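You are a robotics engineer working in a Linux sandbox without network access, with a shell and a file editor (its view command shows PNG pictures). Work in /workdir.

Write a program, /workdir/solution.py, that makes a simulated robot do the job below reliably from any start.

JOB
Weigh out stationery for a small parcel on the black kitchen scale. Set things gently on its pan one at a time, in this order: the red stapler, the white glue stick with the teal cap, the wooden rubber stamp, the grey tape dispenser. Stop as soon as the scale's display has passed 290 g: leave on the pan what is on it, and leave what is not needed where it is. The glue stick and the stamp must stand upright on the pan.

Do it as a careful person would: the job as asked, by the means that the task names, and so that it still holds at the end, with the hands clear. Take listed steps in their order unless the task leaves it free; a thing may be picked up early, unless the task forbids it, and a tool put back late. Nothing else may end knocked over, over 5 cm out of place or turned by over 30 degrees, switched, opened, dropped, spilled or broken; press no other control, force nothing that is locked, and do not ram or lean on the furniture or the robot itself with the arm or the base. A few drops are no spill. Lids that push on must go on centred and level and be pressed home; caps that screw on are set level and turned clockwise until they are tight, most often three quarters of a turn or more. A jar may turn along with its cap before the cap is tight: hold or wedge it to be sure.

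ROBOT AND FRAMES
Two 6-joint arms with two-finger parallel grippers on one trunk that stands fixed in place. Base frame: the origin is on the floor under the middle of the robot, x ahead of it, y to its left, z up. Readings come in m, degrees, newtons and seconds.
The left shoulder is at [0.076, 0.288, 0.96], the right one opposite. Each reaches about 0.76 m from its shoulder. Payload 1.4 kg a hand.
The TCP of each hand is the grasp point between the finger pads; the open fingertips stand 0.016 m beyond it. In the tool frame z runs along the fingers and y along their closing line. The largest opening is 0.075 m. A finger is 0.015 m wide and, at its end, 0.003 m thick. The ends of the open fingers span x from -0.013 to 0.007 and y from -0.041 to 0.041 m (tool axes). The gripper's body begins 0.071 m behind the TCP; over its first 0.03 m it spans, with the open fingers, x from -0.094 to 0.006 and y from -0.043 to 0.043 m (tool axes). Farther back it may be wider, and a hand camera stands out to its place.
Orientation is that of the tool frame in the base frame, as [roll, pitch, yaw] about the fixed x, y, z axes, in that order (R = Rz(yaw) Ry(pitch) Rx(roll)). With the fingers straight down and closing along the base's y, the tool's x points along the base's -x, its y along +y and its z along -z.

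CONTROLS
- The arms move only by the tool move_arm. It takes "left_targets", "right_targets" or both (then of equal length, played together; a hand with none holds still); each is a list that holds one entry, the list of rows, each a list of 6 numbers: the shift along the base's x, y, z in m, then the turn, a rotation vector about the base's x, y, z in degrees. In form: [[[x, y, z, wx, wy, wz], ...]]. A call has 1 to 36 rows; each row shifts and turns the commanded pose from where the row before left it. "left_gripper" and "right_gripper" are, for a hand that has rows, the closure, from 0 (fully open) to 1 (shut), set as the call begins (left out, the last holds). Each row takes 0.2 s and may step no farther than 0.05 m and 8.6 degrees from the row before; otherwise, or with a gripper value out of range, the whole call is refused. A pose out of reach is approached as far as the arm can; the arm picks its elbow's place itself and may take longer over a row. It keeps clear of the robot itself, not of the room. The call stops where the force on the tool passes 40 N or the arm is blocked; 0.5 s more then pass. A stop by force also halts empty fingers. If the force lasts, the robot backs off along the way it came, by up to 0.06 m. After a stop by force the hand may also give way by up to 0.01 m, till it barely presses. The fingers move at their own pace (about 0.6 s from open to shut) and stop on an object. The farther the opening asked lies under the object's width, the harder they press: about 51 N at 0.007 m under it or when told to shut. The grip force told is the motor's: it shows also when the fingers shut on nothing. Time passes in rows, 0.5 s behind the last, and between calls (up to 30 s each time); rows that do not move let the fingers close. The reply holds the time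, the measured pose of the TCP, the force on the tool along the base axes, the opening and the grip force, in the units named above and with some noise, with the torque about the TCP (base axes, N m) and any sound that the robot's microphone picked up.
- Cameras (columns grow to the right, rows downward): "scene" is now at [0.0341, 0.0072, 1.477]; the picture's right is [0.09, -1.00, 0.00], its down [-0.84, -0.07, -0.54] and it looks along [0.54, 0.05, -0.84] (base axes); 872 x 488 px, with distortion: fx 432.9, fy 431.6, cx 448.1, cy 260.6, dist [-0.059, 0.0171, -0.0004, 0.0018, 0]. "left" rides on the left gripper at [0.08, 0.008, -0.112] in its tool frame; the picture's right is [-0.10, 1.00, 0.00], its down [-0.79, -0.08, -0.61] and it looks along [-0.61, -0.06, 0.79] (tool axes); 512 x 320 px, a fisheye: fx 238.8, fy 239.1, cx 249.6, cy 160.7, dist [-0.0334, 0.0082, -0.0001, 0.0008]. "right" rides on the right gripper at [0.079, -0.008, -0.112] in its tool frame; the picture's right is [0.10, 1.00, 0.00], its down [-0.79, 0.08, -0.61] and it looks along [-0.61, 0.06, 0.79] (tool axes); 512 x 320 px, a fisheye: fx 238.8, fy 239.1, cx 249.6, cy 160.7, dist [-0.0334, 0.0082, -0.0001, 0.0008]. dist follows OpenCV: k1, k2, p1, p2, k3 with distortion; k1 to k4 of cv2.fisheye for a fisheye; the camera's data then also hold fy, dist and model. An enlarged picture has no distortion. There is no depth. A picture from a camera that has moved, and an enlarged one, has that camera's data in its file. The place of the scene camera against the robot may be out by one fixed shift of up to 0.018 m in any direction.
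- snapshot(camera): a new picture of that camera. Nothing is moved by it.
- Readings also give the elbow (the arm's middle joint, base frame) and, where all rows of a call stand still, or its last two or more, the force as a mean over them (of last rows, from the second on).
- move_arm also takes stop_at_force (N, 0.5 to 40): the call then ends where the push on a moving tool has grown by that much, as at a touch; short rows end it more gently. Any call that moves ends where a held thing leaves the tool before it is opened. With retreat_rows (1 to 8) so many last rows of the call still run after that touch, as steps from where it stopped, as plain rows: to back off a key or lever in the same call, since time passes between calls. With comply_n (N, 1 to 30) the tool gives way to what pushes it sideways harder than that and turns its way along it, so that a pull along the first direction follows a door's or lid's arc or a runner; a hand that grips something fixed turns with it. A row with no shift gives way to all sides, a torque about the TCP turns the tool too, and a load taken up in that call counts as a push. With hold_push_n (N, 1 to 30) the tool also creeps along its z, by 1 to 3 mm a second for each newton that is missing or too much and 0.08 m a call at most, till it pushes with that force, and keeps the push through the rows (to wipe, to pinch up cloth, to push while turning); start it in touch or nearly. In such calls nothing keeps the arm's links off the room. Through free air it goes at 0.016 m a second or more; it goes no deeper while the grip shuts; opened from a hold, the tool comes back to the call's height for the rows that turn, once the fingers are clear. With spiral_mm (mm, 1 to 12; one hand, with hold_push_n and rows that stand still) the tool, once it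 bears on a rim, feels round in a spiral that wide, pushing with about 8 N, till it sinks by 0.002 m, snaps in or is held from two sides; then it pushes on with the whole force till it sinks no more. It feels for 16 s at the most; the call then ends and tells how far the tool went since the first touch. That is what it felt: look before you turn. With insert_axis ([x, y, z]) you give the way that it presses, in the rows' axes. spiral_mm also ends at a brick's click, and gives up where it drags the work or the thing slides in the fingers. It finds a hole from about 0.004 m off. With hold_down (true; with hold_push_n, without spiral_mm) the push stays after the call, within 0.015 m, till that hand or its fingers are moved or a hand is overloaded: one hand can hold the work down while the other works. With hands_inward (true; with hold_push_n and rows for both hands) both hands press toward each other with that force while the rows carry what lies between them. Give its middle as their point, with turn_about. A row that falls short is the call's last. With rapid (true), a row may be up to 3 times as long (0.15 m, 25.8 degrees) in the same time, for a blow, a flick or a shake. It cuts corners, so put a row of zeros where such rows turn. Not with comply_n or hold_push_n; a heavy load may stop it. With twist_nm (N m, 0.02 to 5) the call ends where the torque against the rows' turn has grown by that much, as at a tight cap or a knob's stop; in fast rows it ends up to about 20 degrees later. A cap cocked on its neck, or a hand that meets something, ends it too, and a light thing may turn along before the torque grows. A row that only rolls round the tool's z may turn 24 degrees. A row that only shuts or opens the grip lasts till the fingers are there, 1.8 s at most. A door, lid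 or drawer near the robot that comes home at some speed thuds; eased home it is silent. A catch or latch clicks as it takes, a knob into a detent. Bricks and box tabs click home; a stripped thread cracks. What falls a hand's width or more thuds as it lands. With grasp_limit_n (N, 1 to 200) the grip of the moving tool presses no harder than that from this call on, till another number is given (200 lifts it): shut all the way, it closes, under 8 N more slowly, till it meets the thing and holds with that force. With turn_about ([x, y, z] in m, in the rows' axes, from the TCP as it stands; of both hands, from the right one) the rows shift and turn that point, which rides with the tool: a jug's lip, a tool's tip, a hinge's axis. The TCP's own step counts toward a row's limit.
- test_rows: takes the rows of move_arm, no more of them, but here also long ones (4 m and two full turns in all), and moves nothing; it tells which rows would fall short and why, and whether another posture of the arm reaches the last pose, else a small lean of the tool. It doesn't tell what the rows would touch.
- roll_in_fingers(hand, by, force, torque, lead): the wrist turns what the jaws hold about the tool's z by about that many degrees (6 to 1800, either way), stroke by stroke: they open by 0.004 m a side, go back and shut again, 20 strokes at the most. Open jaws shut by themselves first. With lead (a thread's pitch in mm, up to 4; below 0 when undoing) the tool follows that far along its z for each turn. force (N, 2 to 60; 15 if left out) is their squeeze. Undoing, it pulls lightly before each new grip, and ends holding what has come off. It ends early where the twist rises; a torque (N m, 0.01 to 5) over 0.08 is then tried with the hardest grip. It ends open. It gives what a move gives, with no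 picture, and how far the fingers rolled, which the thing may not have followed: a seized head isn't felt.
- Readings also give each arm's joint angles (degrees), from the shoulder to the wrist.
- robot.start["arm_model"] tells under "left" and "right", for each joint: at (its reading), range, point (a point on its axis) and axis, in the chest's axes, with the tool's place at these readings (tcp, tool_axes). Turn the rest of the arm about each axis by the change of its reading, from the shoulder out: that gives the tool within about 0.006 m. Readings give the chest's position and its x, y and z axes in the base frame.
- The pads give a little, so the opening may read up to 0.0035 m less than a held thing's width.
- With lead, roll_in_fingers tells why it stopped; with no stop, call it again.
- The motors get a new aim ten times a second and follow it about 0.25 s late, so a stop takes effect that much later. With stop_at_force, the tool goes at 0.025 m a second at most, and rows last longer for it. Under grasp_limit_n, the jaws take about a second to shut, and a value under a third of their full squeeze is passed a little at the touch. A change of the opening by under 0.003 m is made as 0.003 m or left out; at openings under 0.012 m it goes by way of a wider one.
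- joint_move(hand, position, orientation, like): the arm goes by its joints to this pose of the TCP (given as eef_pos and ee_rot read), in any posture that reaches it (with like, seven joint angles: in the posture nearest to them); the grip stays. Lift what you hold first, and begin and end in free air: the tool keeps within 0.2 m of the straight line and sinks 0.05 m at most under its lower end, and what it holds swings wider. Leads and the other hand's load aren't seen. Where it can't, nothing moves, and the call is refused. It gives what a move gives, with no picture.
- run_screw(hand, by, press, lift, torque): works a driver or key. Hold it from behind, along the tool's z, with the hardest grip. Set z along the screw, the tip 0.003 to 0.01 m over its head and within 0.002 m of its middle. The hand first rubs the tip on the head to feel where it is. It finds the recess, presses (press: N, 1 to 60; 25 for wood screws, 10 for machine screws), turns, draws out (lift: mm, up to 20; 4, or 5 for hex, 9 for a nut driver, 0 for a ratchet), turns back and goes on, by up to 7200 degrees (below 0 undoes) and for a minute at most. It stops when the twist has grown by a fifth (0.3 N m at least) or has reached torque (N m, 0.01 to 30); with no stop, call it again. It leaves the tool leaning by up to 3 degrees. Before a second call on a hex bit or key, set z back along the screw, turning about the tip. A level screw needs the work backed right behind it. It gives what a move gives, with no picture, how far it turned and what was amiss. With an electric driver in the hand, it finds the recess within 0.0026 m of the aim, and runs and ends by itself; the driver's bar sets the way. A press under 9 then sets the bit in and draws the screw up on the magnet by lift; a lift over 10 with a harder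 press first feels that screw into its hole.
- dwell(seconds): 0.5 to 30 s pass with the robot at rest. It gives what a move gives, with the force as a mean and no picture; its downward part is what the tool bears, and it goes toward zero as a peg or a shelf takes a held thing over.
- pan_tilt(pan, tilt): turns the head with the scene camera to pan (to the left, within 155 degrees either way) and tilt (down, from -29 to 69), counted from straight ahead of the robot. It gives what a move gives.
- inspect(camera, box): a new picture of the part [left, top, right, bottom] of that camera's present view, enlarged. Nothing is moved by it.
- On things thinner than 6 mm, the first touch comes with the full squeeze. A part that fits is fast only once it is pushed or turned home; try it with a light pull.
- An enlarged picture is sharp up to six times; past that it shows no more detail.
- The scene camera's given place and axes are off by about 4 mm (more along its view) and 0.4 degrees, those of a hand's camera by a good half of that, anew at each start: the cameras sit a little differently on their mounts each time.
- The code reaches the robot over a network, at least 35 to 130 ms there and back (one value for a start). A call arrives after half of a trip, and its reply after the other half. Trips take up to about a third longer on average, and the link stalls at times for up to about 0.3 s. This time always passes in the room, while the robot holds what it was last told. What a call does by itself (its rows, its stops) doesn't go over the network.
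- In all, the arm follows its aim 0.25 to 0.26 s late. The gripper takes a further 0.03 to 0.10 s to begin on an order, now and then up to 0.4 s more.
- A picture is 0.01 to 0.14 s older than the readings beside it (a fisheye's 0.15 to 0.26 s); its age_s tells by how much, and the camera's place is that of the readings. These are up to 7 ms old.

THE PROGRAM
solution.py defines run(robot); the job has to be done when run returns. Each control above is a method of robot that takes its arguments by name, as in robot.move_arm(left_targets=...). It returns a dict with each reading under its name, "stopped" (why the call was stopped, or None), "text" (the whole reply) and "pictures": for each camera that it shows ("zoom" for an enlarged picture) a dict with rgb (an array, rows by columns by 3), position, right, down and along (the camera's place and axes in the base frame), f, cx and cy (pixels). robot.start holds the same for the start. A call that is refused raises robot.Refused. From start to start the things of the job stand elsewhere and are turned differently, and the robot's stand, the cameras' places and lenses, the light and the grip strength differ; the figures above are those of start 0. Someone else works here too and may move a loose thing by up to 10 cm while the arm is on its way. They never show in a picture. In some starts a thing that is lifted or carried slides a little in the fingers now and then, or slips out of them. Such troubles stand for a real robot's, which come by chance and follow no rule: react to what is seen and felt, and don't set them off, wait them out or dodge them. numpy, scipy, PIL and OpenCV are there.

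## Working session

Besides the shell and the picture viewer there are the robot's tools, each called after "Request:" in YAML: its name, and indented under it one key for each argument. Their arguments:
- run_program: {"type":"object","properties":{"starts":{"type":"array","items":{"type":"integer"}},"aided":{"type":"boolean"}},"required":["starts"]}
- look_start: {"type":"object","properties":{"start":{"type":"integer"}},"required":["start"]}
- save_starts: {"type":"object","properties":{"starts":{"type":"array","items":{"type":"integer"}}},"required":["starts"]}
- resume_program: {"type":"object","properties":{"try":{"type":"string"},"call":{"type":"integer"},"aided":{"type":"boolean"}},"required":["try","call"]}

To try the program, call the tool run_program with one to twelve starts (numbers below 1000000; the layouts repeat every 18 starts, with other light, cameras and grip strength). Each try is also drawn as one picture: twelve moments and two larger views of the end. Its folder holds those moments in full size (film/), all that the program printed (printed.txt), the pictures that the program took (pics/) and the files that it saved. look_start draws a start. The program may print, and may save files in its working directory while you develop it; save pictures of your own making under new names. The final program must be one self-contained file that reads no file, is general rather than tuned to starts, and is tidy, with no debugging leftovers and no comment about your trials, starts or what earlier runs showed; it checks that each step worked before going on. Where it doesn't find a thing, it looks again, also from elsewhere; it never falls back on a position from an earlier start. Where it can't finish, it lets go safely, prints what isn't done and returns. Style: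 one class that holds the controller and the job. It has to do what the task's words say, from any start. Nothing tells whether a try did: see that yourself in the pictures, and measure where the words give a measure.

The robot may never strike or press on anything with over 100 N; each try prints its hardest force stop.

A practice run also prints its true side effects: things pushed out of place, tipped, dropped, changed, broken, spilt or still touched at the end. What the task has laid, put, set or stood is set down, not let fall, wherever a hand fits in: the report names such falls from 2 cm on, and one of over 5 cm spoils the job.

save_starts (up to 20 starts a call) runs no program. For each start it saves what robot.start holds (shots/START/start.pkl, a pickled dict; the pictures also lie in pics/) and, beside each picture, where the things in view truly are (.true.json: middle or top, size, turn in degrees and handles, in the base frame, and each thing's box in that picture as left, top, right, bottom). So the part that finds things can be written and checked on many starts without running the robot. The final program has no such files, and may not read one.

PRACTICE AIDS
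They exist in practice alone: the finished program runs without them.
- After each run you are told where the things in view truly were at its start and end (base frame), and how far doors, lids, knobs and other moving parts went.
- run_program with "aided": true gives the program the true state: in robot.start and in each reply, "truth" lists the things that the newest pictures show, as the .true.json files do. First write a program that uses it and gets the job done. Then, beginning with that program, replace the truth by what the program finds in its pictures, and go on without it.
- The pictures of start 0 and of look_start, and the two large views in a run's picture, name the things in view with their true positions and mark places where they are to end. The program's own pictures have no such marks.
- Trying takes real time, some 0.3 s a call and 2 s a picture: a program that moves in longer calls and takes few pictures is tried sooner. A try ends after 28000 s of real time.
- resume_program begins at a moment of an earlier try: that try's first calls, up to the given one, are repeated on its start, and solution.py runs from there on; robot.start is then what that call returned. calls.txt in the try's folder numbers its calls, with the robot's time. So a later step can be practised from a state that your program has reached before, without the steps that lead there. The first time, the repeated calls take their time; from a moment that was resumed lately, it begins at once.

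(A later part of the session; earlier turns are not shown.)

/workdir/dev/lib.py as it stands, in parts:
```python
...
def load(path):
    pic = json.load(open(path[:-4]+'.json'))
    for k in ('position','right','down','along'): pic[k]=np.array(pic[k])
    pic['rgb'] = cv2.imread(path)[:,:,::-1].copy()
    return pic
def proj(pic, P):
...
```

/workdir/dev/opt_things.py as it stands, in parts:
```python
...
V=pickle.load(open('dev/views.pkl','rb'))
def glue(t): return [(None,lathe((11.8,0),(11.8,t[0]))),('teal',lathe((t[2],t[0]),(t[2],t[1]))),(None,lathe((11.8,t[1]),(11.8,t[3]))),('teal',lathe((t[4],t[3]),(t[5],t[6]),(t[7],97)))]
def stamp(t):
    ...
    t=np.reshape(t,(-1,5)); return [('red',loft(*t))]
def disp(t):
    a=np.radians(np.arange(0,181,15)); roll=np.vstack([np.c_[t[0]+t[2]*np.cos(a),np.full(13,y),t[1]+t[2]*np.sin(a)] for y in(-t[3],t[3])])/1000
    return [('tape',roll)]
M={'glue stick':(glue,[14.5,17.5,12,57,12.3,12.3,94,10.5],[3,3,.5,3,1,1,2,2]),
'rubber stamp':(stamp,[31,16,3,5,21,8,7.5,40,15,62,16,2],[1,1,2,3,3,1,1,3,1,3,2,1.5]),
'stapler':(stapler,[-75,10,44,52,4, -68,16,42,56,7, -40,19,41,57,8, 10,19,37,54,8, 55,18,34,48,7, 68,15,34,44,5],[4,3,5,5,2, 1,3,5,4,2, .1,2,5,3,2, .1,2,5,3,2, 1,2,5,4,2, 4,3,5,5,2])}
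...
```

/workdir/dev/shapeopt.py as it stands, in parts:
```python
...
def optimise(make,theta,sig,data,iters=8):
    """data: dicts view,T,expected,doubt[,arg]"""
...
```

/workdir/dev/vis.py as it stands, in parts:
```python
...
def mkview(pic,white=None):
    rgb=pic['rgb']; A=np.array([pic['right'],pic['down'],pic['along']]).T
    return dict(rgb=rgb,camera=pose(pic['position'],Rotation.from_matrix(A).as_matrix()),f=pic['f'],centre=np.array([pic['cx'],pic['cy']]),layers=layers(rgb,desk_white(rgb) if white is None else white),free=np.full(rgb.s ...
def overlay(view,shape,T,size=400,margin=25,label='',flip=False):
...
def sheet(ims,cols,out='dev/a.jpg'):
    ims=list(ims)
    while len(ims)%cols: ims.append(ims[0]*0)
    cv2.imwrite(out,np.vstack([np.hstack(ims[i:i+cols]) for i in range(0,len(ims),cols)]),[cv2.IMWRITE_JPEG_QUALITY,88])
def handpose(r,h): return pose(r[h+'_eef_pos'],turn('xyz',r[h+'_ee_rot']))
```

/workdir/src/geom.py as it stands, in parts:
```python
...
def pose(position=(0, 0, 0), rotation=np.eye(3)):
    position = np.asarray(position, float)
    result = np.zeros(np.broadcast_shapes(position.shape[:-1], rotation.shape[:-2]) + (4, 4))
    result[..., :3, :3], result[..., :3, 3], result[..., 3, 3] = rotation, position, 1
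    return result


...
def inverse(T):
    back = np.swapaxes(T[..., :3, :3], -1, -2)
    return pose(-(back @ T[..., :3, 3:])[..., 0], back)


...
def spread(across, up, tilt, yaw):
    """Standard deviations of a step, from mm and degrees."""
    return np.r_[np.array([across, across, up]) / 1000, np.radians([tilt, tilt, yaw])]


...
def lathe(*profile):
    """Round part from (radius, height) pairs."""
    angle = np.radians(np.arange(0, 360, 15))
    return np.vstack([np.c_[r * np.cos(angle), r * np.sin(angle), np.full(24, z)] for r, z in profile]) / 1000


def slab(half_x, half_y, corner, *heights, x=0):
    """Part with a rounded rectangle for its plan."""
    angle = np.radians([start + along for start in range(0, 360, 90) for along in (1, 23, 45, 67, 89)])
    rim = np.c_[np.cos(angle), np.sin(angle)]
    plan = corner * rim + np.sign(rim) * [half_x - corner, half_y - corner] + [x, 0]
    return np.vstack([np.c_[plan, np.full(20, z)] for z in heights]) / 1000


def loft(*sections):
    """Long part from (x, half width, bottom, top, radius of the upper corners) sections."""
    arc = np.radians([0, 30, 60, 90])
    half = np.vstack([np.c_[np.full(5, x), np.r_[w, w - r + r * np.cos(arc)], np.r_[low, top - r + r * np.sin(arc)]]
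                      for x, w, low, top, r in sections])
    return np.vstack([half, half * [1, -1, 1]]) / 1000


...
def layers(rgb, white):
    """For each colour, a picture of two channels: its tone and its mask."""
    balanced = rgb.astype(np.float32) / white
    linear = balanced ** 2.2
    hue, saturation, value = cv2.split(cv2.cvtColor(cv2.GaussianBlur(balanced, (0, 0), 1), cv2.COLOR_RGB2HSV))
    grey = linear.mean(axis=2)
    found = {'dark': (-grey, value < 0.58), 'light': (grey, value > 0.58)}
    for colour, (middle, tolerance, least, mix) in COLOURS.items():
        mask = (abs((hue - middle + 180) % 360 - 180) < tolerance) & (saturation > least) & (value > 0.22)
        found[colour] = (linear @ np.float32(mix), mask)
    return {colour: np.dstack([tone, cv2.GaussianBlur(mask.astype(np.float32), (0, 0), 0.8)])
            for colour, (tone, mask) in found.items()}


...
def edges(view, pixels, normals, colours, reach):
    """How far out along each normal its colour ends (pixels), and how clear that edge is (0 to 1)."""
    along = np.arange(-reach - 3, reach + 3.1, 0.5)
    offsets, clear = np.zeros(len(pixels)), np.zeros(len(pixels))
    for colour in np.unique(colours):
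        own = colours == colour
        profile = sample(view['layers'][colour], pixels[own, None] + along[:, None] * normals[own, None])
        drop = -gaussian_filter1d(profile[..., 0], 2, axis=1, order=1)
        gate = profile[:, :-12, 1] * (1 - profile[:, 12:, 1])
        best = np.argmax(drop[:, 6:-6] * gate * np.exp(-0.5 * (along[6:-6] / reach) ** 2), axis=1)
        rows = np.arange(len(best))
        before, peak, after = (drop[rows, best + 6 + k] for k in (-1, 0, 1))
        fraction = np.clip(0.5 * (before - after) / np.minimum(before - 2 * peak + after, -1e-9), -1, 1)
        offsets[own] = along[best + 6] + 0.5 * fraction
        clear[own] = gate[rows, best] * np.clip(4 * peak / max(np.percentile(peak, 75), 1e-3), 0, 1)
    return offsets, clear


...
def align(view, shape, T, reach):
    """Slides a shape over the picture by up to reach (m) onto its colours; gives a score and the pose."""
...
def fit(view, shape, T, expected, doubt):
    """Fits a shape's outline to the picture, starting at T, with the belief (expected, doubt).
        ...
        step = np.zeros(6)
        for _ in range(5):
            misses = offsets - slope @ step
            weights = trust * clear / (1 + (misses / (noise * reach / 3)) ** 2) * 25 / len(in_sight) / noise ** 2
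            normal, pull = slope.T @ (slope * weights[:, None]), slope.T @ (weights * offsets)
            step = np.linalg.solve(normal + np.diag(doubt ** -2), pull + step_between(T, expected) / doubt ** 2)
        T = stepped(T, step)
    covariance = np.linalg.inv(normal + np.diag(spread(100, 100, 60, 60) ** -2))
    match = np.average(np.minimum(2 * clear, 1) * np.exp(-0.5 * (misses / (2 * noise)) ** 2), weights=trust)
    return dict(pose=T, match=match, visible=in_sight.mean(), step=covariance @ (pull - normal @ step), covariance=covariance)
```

View /workdir/dev/s.jpg

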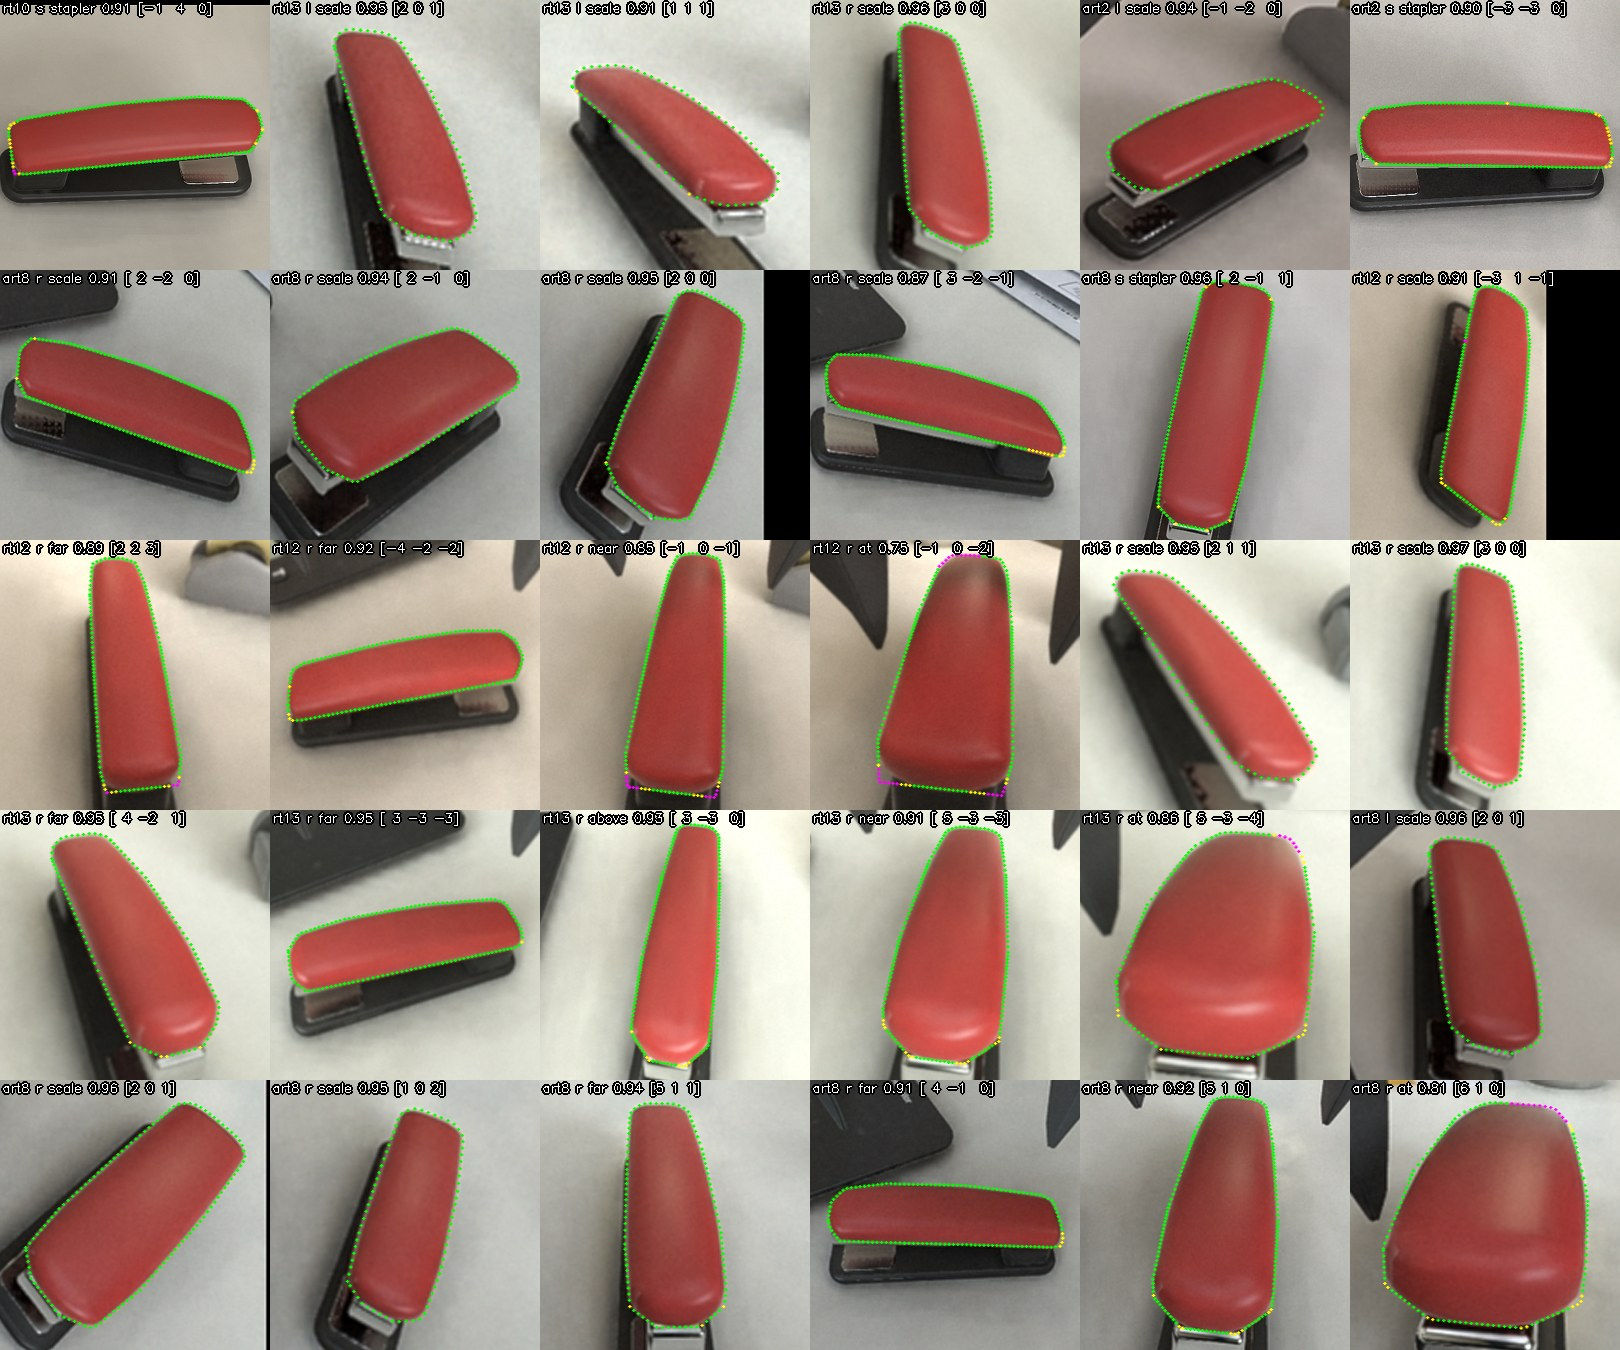

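View /workdir/dev/r.jpg

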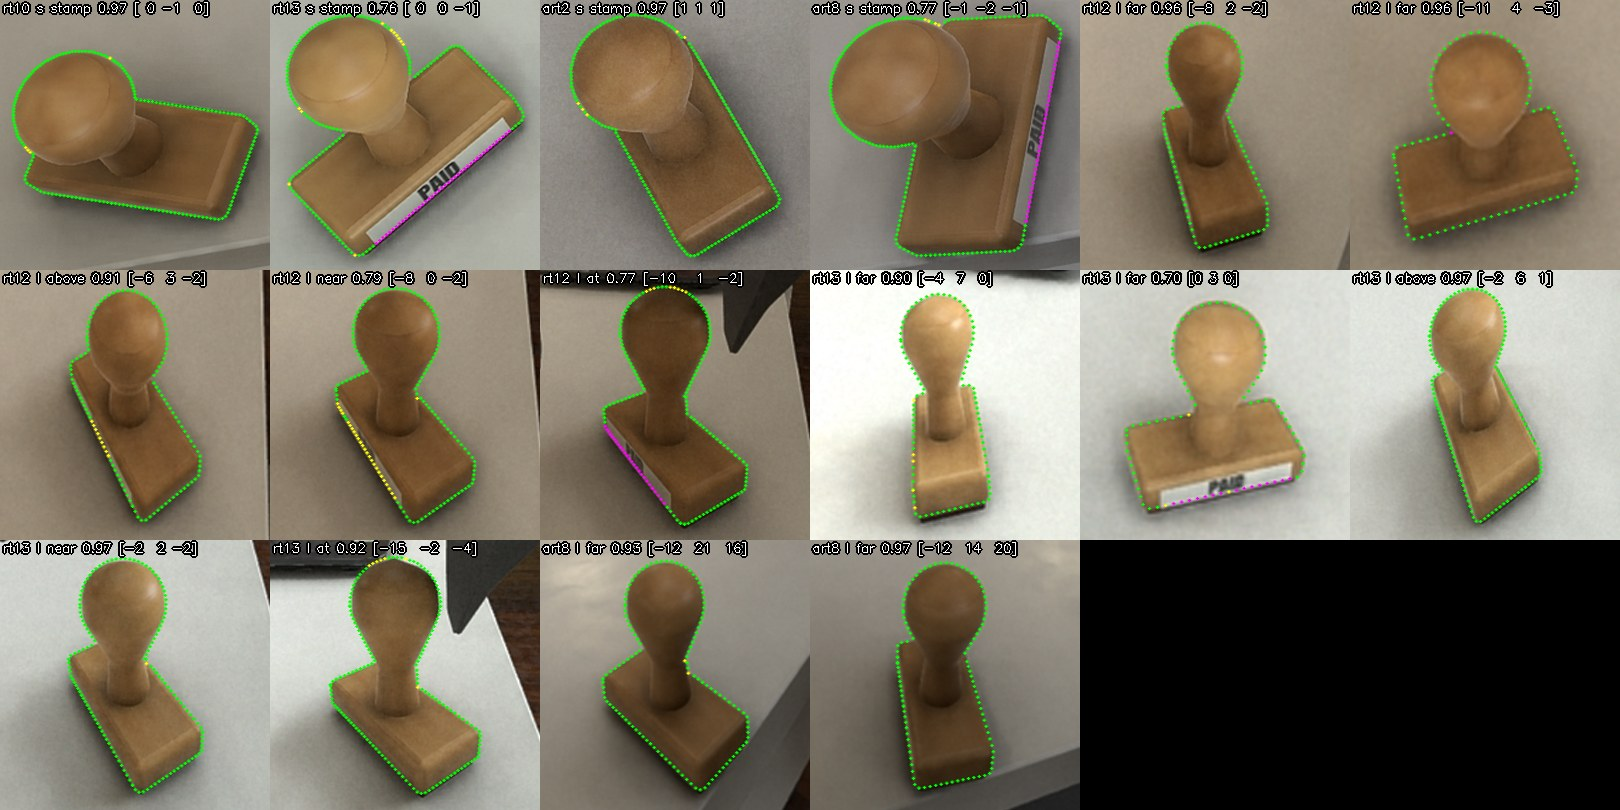

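View /workdir/dev/g.jpg

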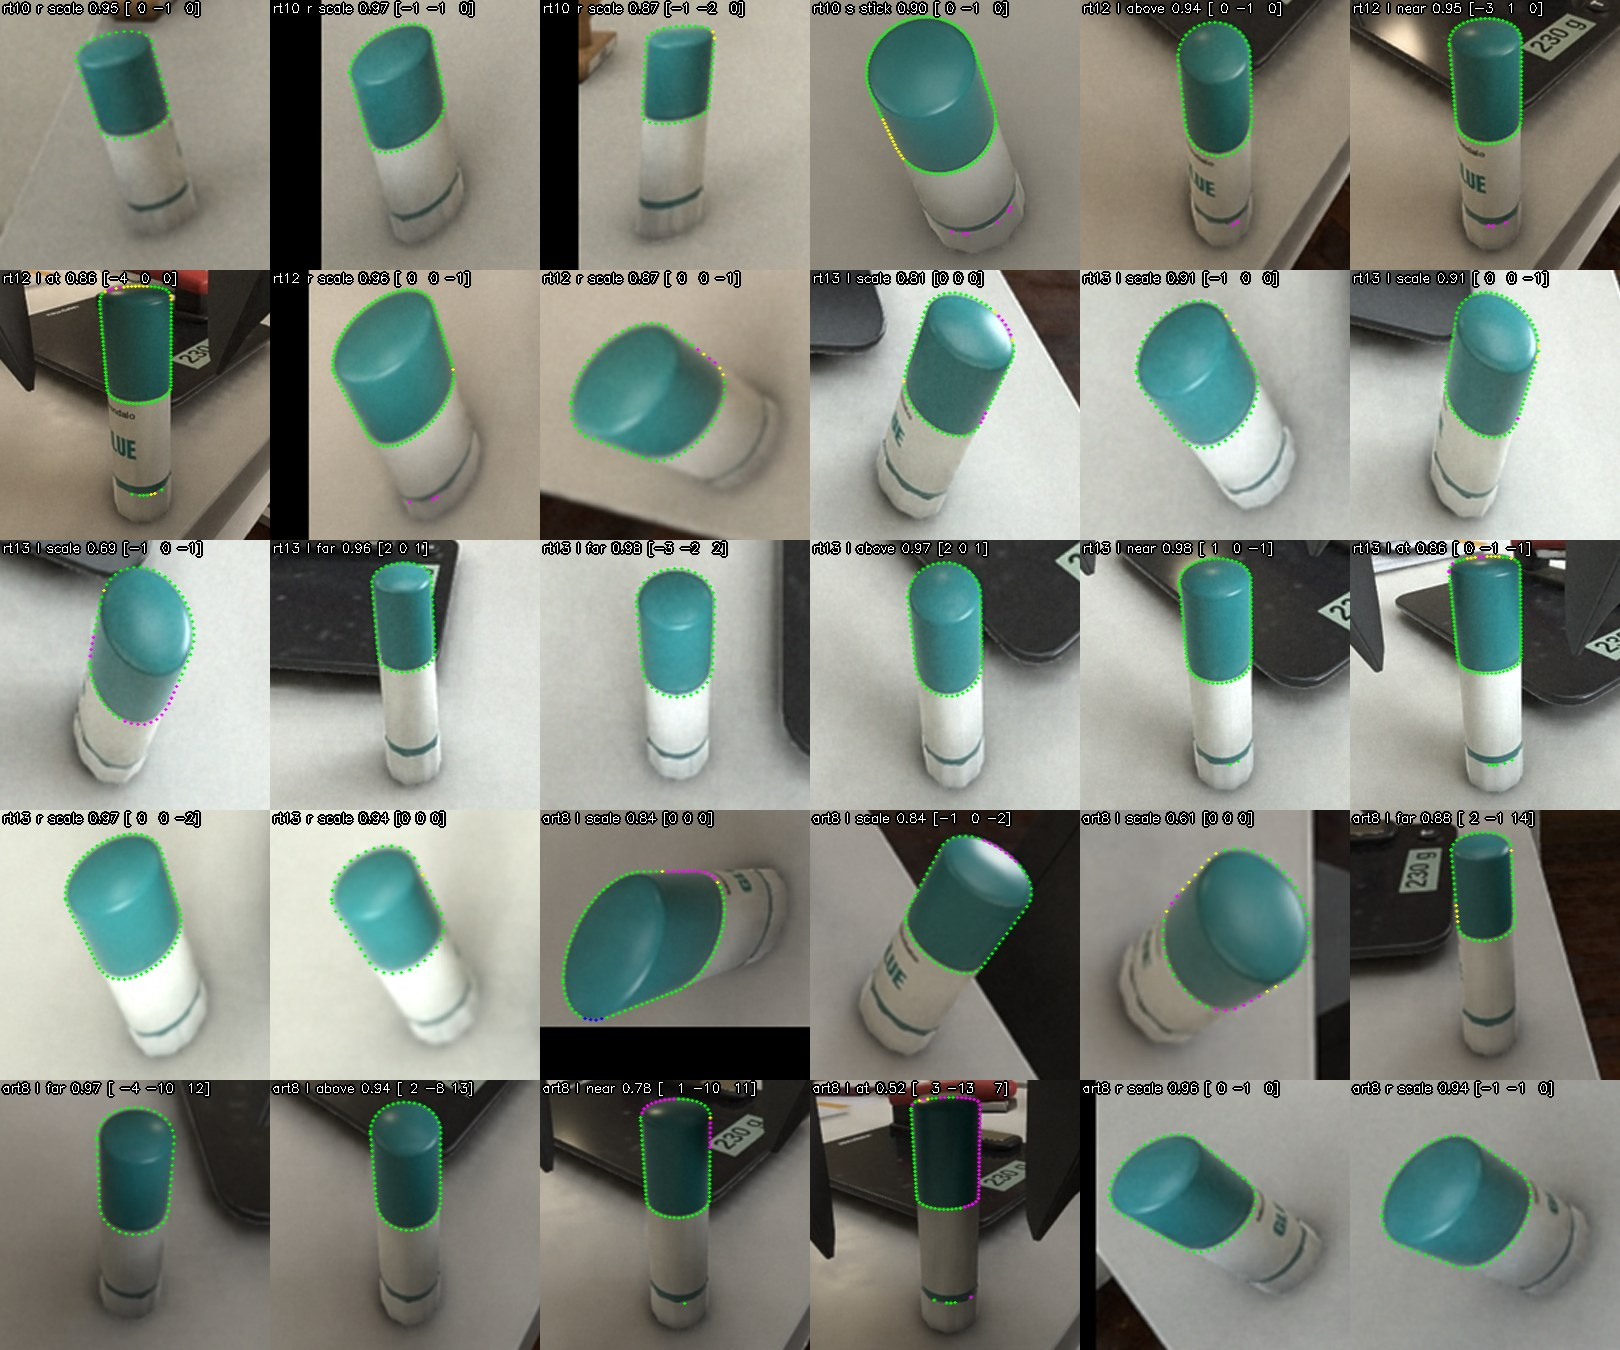

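```bash
cd /workdir && python3 - <<'E'
s=open('src/geom.py').read()
s=s.replace("""    grey = linear.mean(axis=2)
    found = {'dark': (-grey, value < 0.58), 'light': (grey, value > 0.58)}
""","""    grey = linear.mean(axis=2)
    found = {'dark': (-grey, value < 0.58), 'grey': (-grey, value < 0.85),
             'light': (linear.min(axis=2), value * (1 - saturation) > 0.47)}
""")
s=s.replace("& (saturation > least) & (value > 0.22)","& (saturation > least) & (saturation * value > 0.07)")
s=s.replace("""        gate = profile[:, :-12, 1] * (1 - profile[:, 12:, 1])
""","""        mask = profile[..., 1]
        gate = np.maximum(mask[:, :-12], mask[:, 3:-9]) * (1 - np.minimum(mask[:, 9:-3], mask[:, 12:]))
""")
s=s.replace("""    match = np.average(np.minimum(2 * clear, 1) * np.exp(-0.5 * (misses / (2 * noise)) ** 2), weights=trust)
    return dict(pose=T, match=match,""","""    hits = np.minimum(2 * clear, 1) * np.exp(-0.5 * (misses / (2 * noise)) ** 2)
    telling = trust * (colours == shape[0][0])
    return dict(pose=T, match=hits @ telling / (telling.sum() + 1), support=hits.sum(),""")
open('src/geom.py','w').write(s)
s=open('dev/opt_things.py').read()
s=s.replace("""def glue(t): return [(None,lathe((11.8,0),(11.8,t[0]))),('teal',lathe((t[2],t[0]),(t[2],t[1]))),(None,lathe((11.8,t[1]),(11.8,t[3]))),('teal',lathe((t[4],t[3]),(t[5],t[6]),(t[7],97)))]""",
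"""def glue(t): return [('teal',lathe((t[4],t[3]),(t[5],t[6]),(t[7],97))),('light',lathe((t[2],t[1]),(t[2],t[3]))),(None,lathe((t[2],16),(t[2],t[1]))),('light',lathe((t[0],0),(t[0],16)))]""")
s=s.replace("[14.5,17.5,12,57,12.3,12.3,94,10.5],[3,3,.5,3,1,1,2,2]","[12,19.5,12,59.8,12.5,12.5,95,11.5],[.3,3,.5,3,1,1,2,2]")
s=s.replace("""    return [('tape',roll)]""","""    body=np.vstack([slab(t[4],t[5],t[6],0),slab(t[7],t[8],t[6],t[9])])
    post=slab(10,t[8]-2,4,t[9],x=t[10]);post=np.vstack([post,slab(5,16,4,t[11],x=t[10]+3*np.sign(t[10]))])
    return [('tape',roll),('grey',body),(None,post)]""")
s=s.replace("M={","M={'tape dispenser':(disp,[float(sys.argv[2]) if len(sys.argv)>2 else 0,42,30,9.5,75,29,6,72,24,32,-62*np.sign(float(sys.argv[2]) if len(sys.argv)>2 else 1),55],[8,4,3,2,1,1,2,3,3,5,.1,.1]),\n")
open('dev/opt_things.py','w').write(s)
E
python3 dev/opt_things.py "glue stick"; python3 dev/opt_things.py "tape dispenser" 30;  python3 dev/opt_things.py "tape dispenser" -30
```

```text
rms mm 0.25 n 61
[11.5, 20.7, 12.3, 59.2, 12.5, 12.7, 95.2, 11.7]
[0.1, 0.2, 0.1, 0.1, 0.0, 0.0, 0.1, 0.1]
mean [-0.2 -1.   0.8  0.  -0.1  0. ] sd [1.6 2.6 3.5 0.3 0.4 0.2]
skip runs/006_start8 tape dispenser 0.17
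skip runs/007_start12 tape dispenser at 0.28
skip runs/007_start8 tape dispenser far 0.24
rms mm 0.44 n 12
[26.3, 43.8, 32.3, 9.2, 74.7, 29.7, 10.2, 76.0, 24.9, 35.9, -62.0, 55.0]
[0.3, 0.3, 0.1, 0.1, 0.3, 0.2, 0.3, 0.3, 0.2, 0.5, 0.1, 0.1]
mean [-1.2 -1.8 -2.6 -0.7  0.2  0.2] sd [2.6 5.  3.5 0.9 1.7 2. ]
skip runs/006_start13 tape dispenser 0.08
skip runs/006_start8 tape dispenser 0.28
skip runs/007_start12 tape dispenser far 0.05
skip runs/007_start12 tape dispenser far 0.25
skip runs/007_start12 tape dispenser at 0.18
skip runs/007_start13 tape dispenser far 0.21
skip runs/007_start13 tape dispenser at 0.28
skip runs/007_start8 tape dispenser far 0.11
rms mm 0.37 n 7
[-29.8, 40.9, 26.8, 9.0, 76.4, 29.8, 7.1, 67.9, 25.1, 33.7, 62.0, 55.0]
[0.8, 1.0, 0.3, 0.1, 0.6, 0.2, 0.7, 1.3, 0.5, 1.4, 0.1, 0.1]
mean [ 2.2 -2.3  1.3  0.1 -0.1  0.8] sd [4.3 3.6 5.8 0.7 1.3 1.3]
```

```bash
cd /workdir && python3 dev/opt_things.py "tape dispenser" 26 | tail -4
```

```text
rms mm 0.40 n 12
[25.2, 42.9, 32.3, 9.3, 74.2, 30.2, 9.3, 75.2, 25.3, 34.6, -62.0, 55.0]
[0.3, 0.4, 0.1, 0.1, 0.3, 0.2, 0.5, 0.4, 0.3, 0.5, 0.1, 0.1]
mean [-2.  -2.2 -3.1 -0.4  0.5  0.3] sd [3.3 6.  6.  1.2 1.3 1.7]
```

View /workdir/dev/t.jpg

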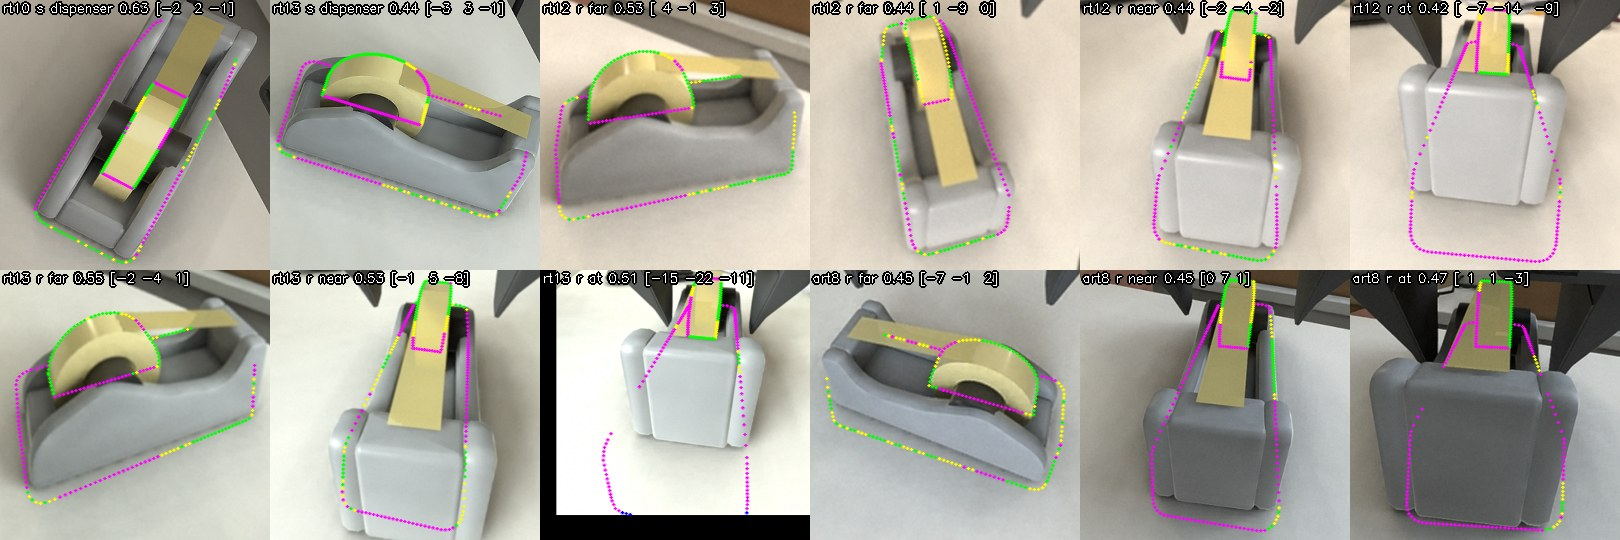

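```bash
cd /workdir && python3 - <<'E'
s=open('src/geom.py').read()
s=s.replace(""" 'grey': (-grey, value < 0.85),
            ""","")
open('src/geom.py','w').write(s)
s=open('dev/opt_things.py').read()
a=s.index('def disp'); b=s.index("'glue stick':(glue")
s=s[:a]+'''def disp(t):
    a=np.radians(np.arange(-15,196,15)); roll=np.vstack([np.c_[t[0]+t[2]*np.cos(a),np.full(15,y),t[1]+t[2]*np.sin(a)] for y in(-t[3],t[3])])/1000
    return [('tape',roll),('tape',loft((t[4],t[3],t[5],t[5],0),(t[0]-5,t[3],t[6],t[6],0))),(None,slab(75,29,6,0,33))]
M={'tape dispenser':(disp,[25,41,31,9.4,-70,57,71.5],[4,3,3,1,5,4,2]),
'''+s[b:]
open('dev/opt_things.py','w').write(s)
E
python3 dev/opt_things.py "tape dispenser"
cat > dev/opt_fing.py <<'E'
from shapeopt import *
import lib
def fing(t,w=0.075):
    tip=np.array([[6.5,0,16],[6.5,t[0],16],[t[1],0,t[2]],[t[3],0,-10],[t[3],t[4],-10],[t[5],0,-10]]); 
    root=np.array([[t[3],0,-10],[t[3],t[4],-10],[t[5],0,-10],[t[3],t[6],t[7]],[t[3],t[8],-60],[t[3],0,-60],[t[9],0,-60]])
    return [('dark',(P/1000+[0,w/2,0])*[1,s,1]) for P in(tip,root) for s in(1,-1)]
th=np.array([2,-8.5,16,7,7.5,-25.5,21,-46,23,-58.]); data=[]
U,Vv=np.meshgrid(np.arange(512.),np.arange(512.)); 
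for st in range(18):
    d=pickle.load(open(f'shots/{st}/start.pkl','rb'))
    for h in('left','right'):
        p=d['pictures'][h]; A=np.array([p['right'],p['down'],p['along']]); rays=np.c_[(U.ravel()-254.8)/272.9,(Vv.ravel()-344.6)/272.9,np.ones(U.size)]@A
        uv=lib.proj(p,rays+p['position']).reshape(512,512,2).astype('f'); q=dict(p,rgb=cv2.remap(p['rgb'],uv,None,cv2.INTER_CUBIC,borderMode=cv2.BORDER_REPLICATE),f=272.9,cx=254.8,cy=344.6)
        v=mkview(q); H=handpose(d,h); v['camera']=inverse(H)@v['camera']; T=pose(); doubt=spread(2.3,2.3,.25,.25)
        sc,T1=align(v,fing(th),T,.01); f=fit(v,fing(th),T1,T,doubt)
        if f['match']>0.3: data.append(dict(view=v,T=f['pose'],expected=T,doubt=doubt,tag='%d %s'%(st,h)))
th=optimise(fing,th,[1,3,3,2,2,4,3,4,3,6],data)
ims=[]
for D in data[:20]:
    f=fit(D['view'],fing(th),D['T'],D['expected'],D['doubt'])
    ims.append(overlay(D['view'],fing(th),f['pose'],330,12,D['tag']+' %.2f '%f['match']+str((f['pose'][:3,3]*1000).round(1)),flip=True)[70:260]); print(D['tag'],round(f['match'],2),(f['pose'][:3,3]*1000).round(1),(np.sqrt(np.diag(f['covariance']))*([1e3]*3+[57]*3)).round(1))
t=cv2.imread('dev/t.jpg'); sheet(ims,5,'dev/a.jpg'); a=cv2.imread('dev/a.jpg'); cv2.imwrite('dev/a.jpg',np.vstack([a[:,:1620],t]))
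E
python3 dev/opt_fing.py
```

```text
rms mm 0.19 n 15
[24.5, 38.5, 33.0, 9.6, -68.5, 56.2, 71.6]
[0.4, 0.8, 0.1, 0.0, 0.3, 0.8, 0.8]
mean [ 2.4 -2.  -0.6 -0.8 -0.4  0. ] sd [3.1 2.5 2.  0.7 0.9 0.5]
rms mm 0.19 n 31
[3.3, -6.3, 14.9, 7.8, 6.2, -23.9, 22.3, -49.4, 24.4, -57.5]
[0.1, 0.4, 0.4, 0.2, 0.2, 0.3, 0.2, 0.4, 0.2, 0.3]
mean [-0.5 -0.3 -0.4  0.  -0.  -0. ] sd [2.2 1.7 2.  0.1 0.1 0.1]
0 left 0.48 [-2.1 -1.4  1.8] [0.4 0.5 0.7 0.6 0.5 1. ]
1 left 0.48 [ 0.4  1.5 -0.7] [0.4 0.5 0.7 0.7 0.5 1.1]
1 right 0.3 [-2.   0.2  0. ] [0.7 0.8 1.  1.  0.8 1.6]
2 left 0.39 [0.4 0.6 0.3] [0.5 0.5 0.6 0.7 0.7 1.1]
3 left 0.42 [ 1.9 -3.  -2.5] [0.6 0.7 0.7 1.1 0.9 1.6]
3 right 0.42 [ 1.7 -0.3 -5. ] [0.5 1.  0.6 1.7 1.3 2.1]
4 left 0.43 [-3.4 -1.2  1.7] [0.4 0.7 0.8 1.  0.8 1.4]
4 right 0.49 [-2.1 -1.4 -0.6] [0.6 1.1 0.9 0.9 0.6 1.9]
5 left 0.54 [2.7 0.4 1. ] [0.4 0.6 0.7 0.7 0.5 1.2]
5 right 0.41 [ 2.4  0.4 -2.3] [0.5 0.7 0.9 0.7 0.5 1.3]
6 left 0.44 [-2.4 -1.6 -1.6] [0.6 0.5 0.9 0.6 0.6 1.1]
7 left 0.47 [ 0.6 -2.5 -0.5] [0.5 0.6 0.7 0.6 0.6 1.2]
7 right 0.42 [-1.9  0.1  1.1] [0.6 0.7 1.  0.8 0.7 1.5]
8 left 0.39 [ 2.9 -1.6  0.9] [0.6 0.7 0.9 0.9 0.7 1.5]
9 left 0.38 [ 0.6  2.2 -0.5] [0.6 0.8 0.9 1.  0.9 1.6]
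9 right 0.47 [-1.6  1.4 -2. ] [0.6 0.8 0.7 0.8 0.7 1.6]
10 left 0.44 [ 0.4  1.  -1.4] [0.5 0.7 0.7 0.7 0.7 1.3]
10 right 0.5 [-1.  -2.5  3. ] [0.5 0.7 0.9 0.8 0.6 1.5]
11 left 0.39 [-1.4 -2.  -0.8] [0.7 0.7 1.  0.7 0.7 1.4]
11 right 0.33 [-1.   2.3 -2. ] [0.8 0.9 1.2 1.5 1.2 1.9]
```

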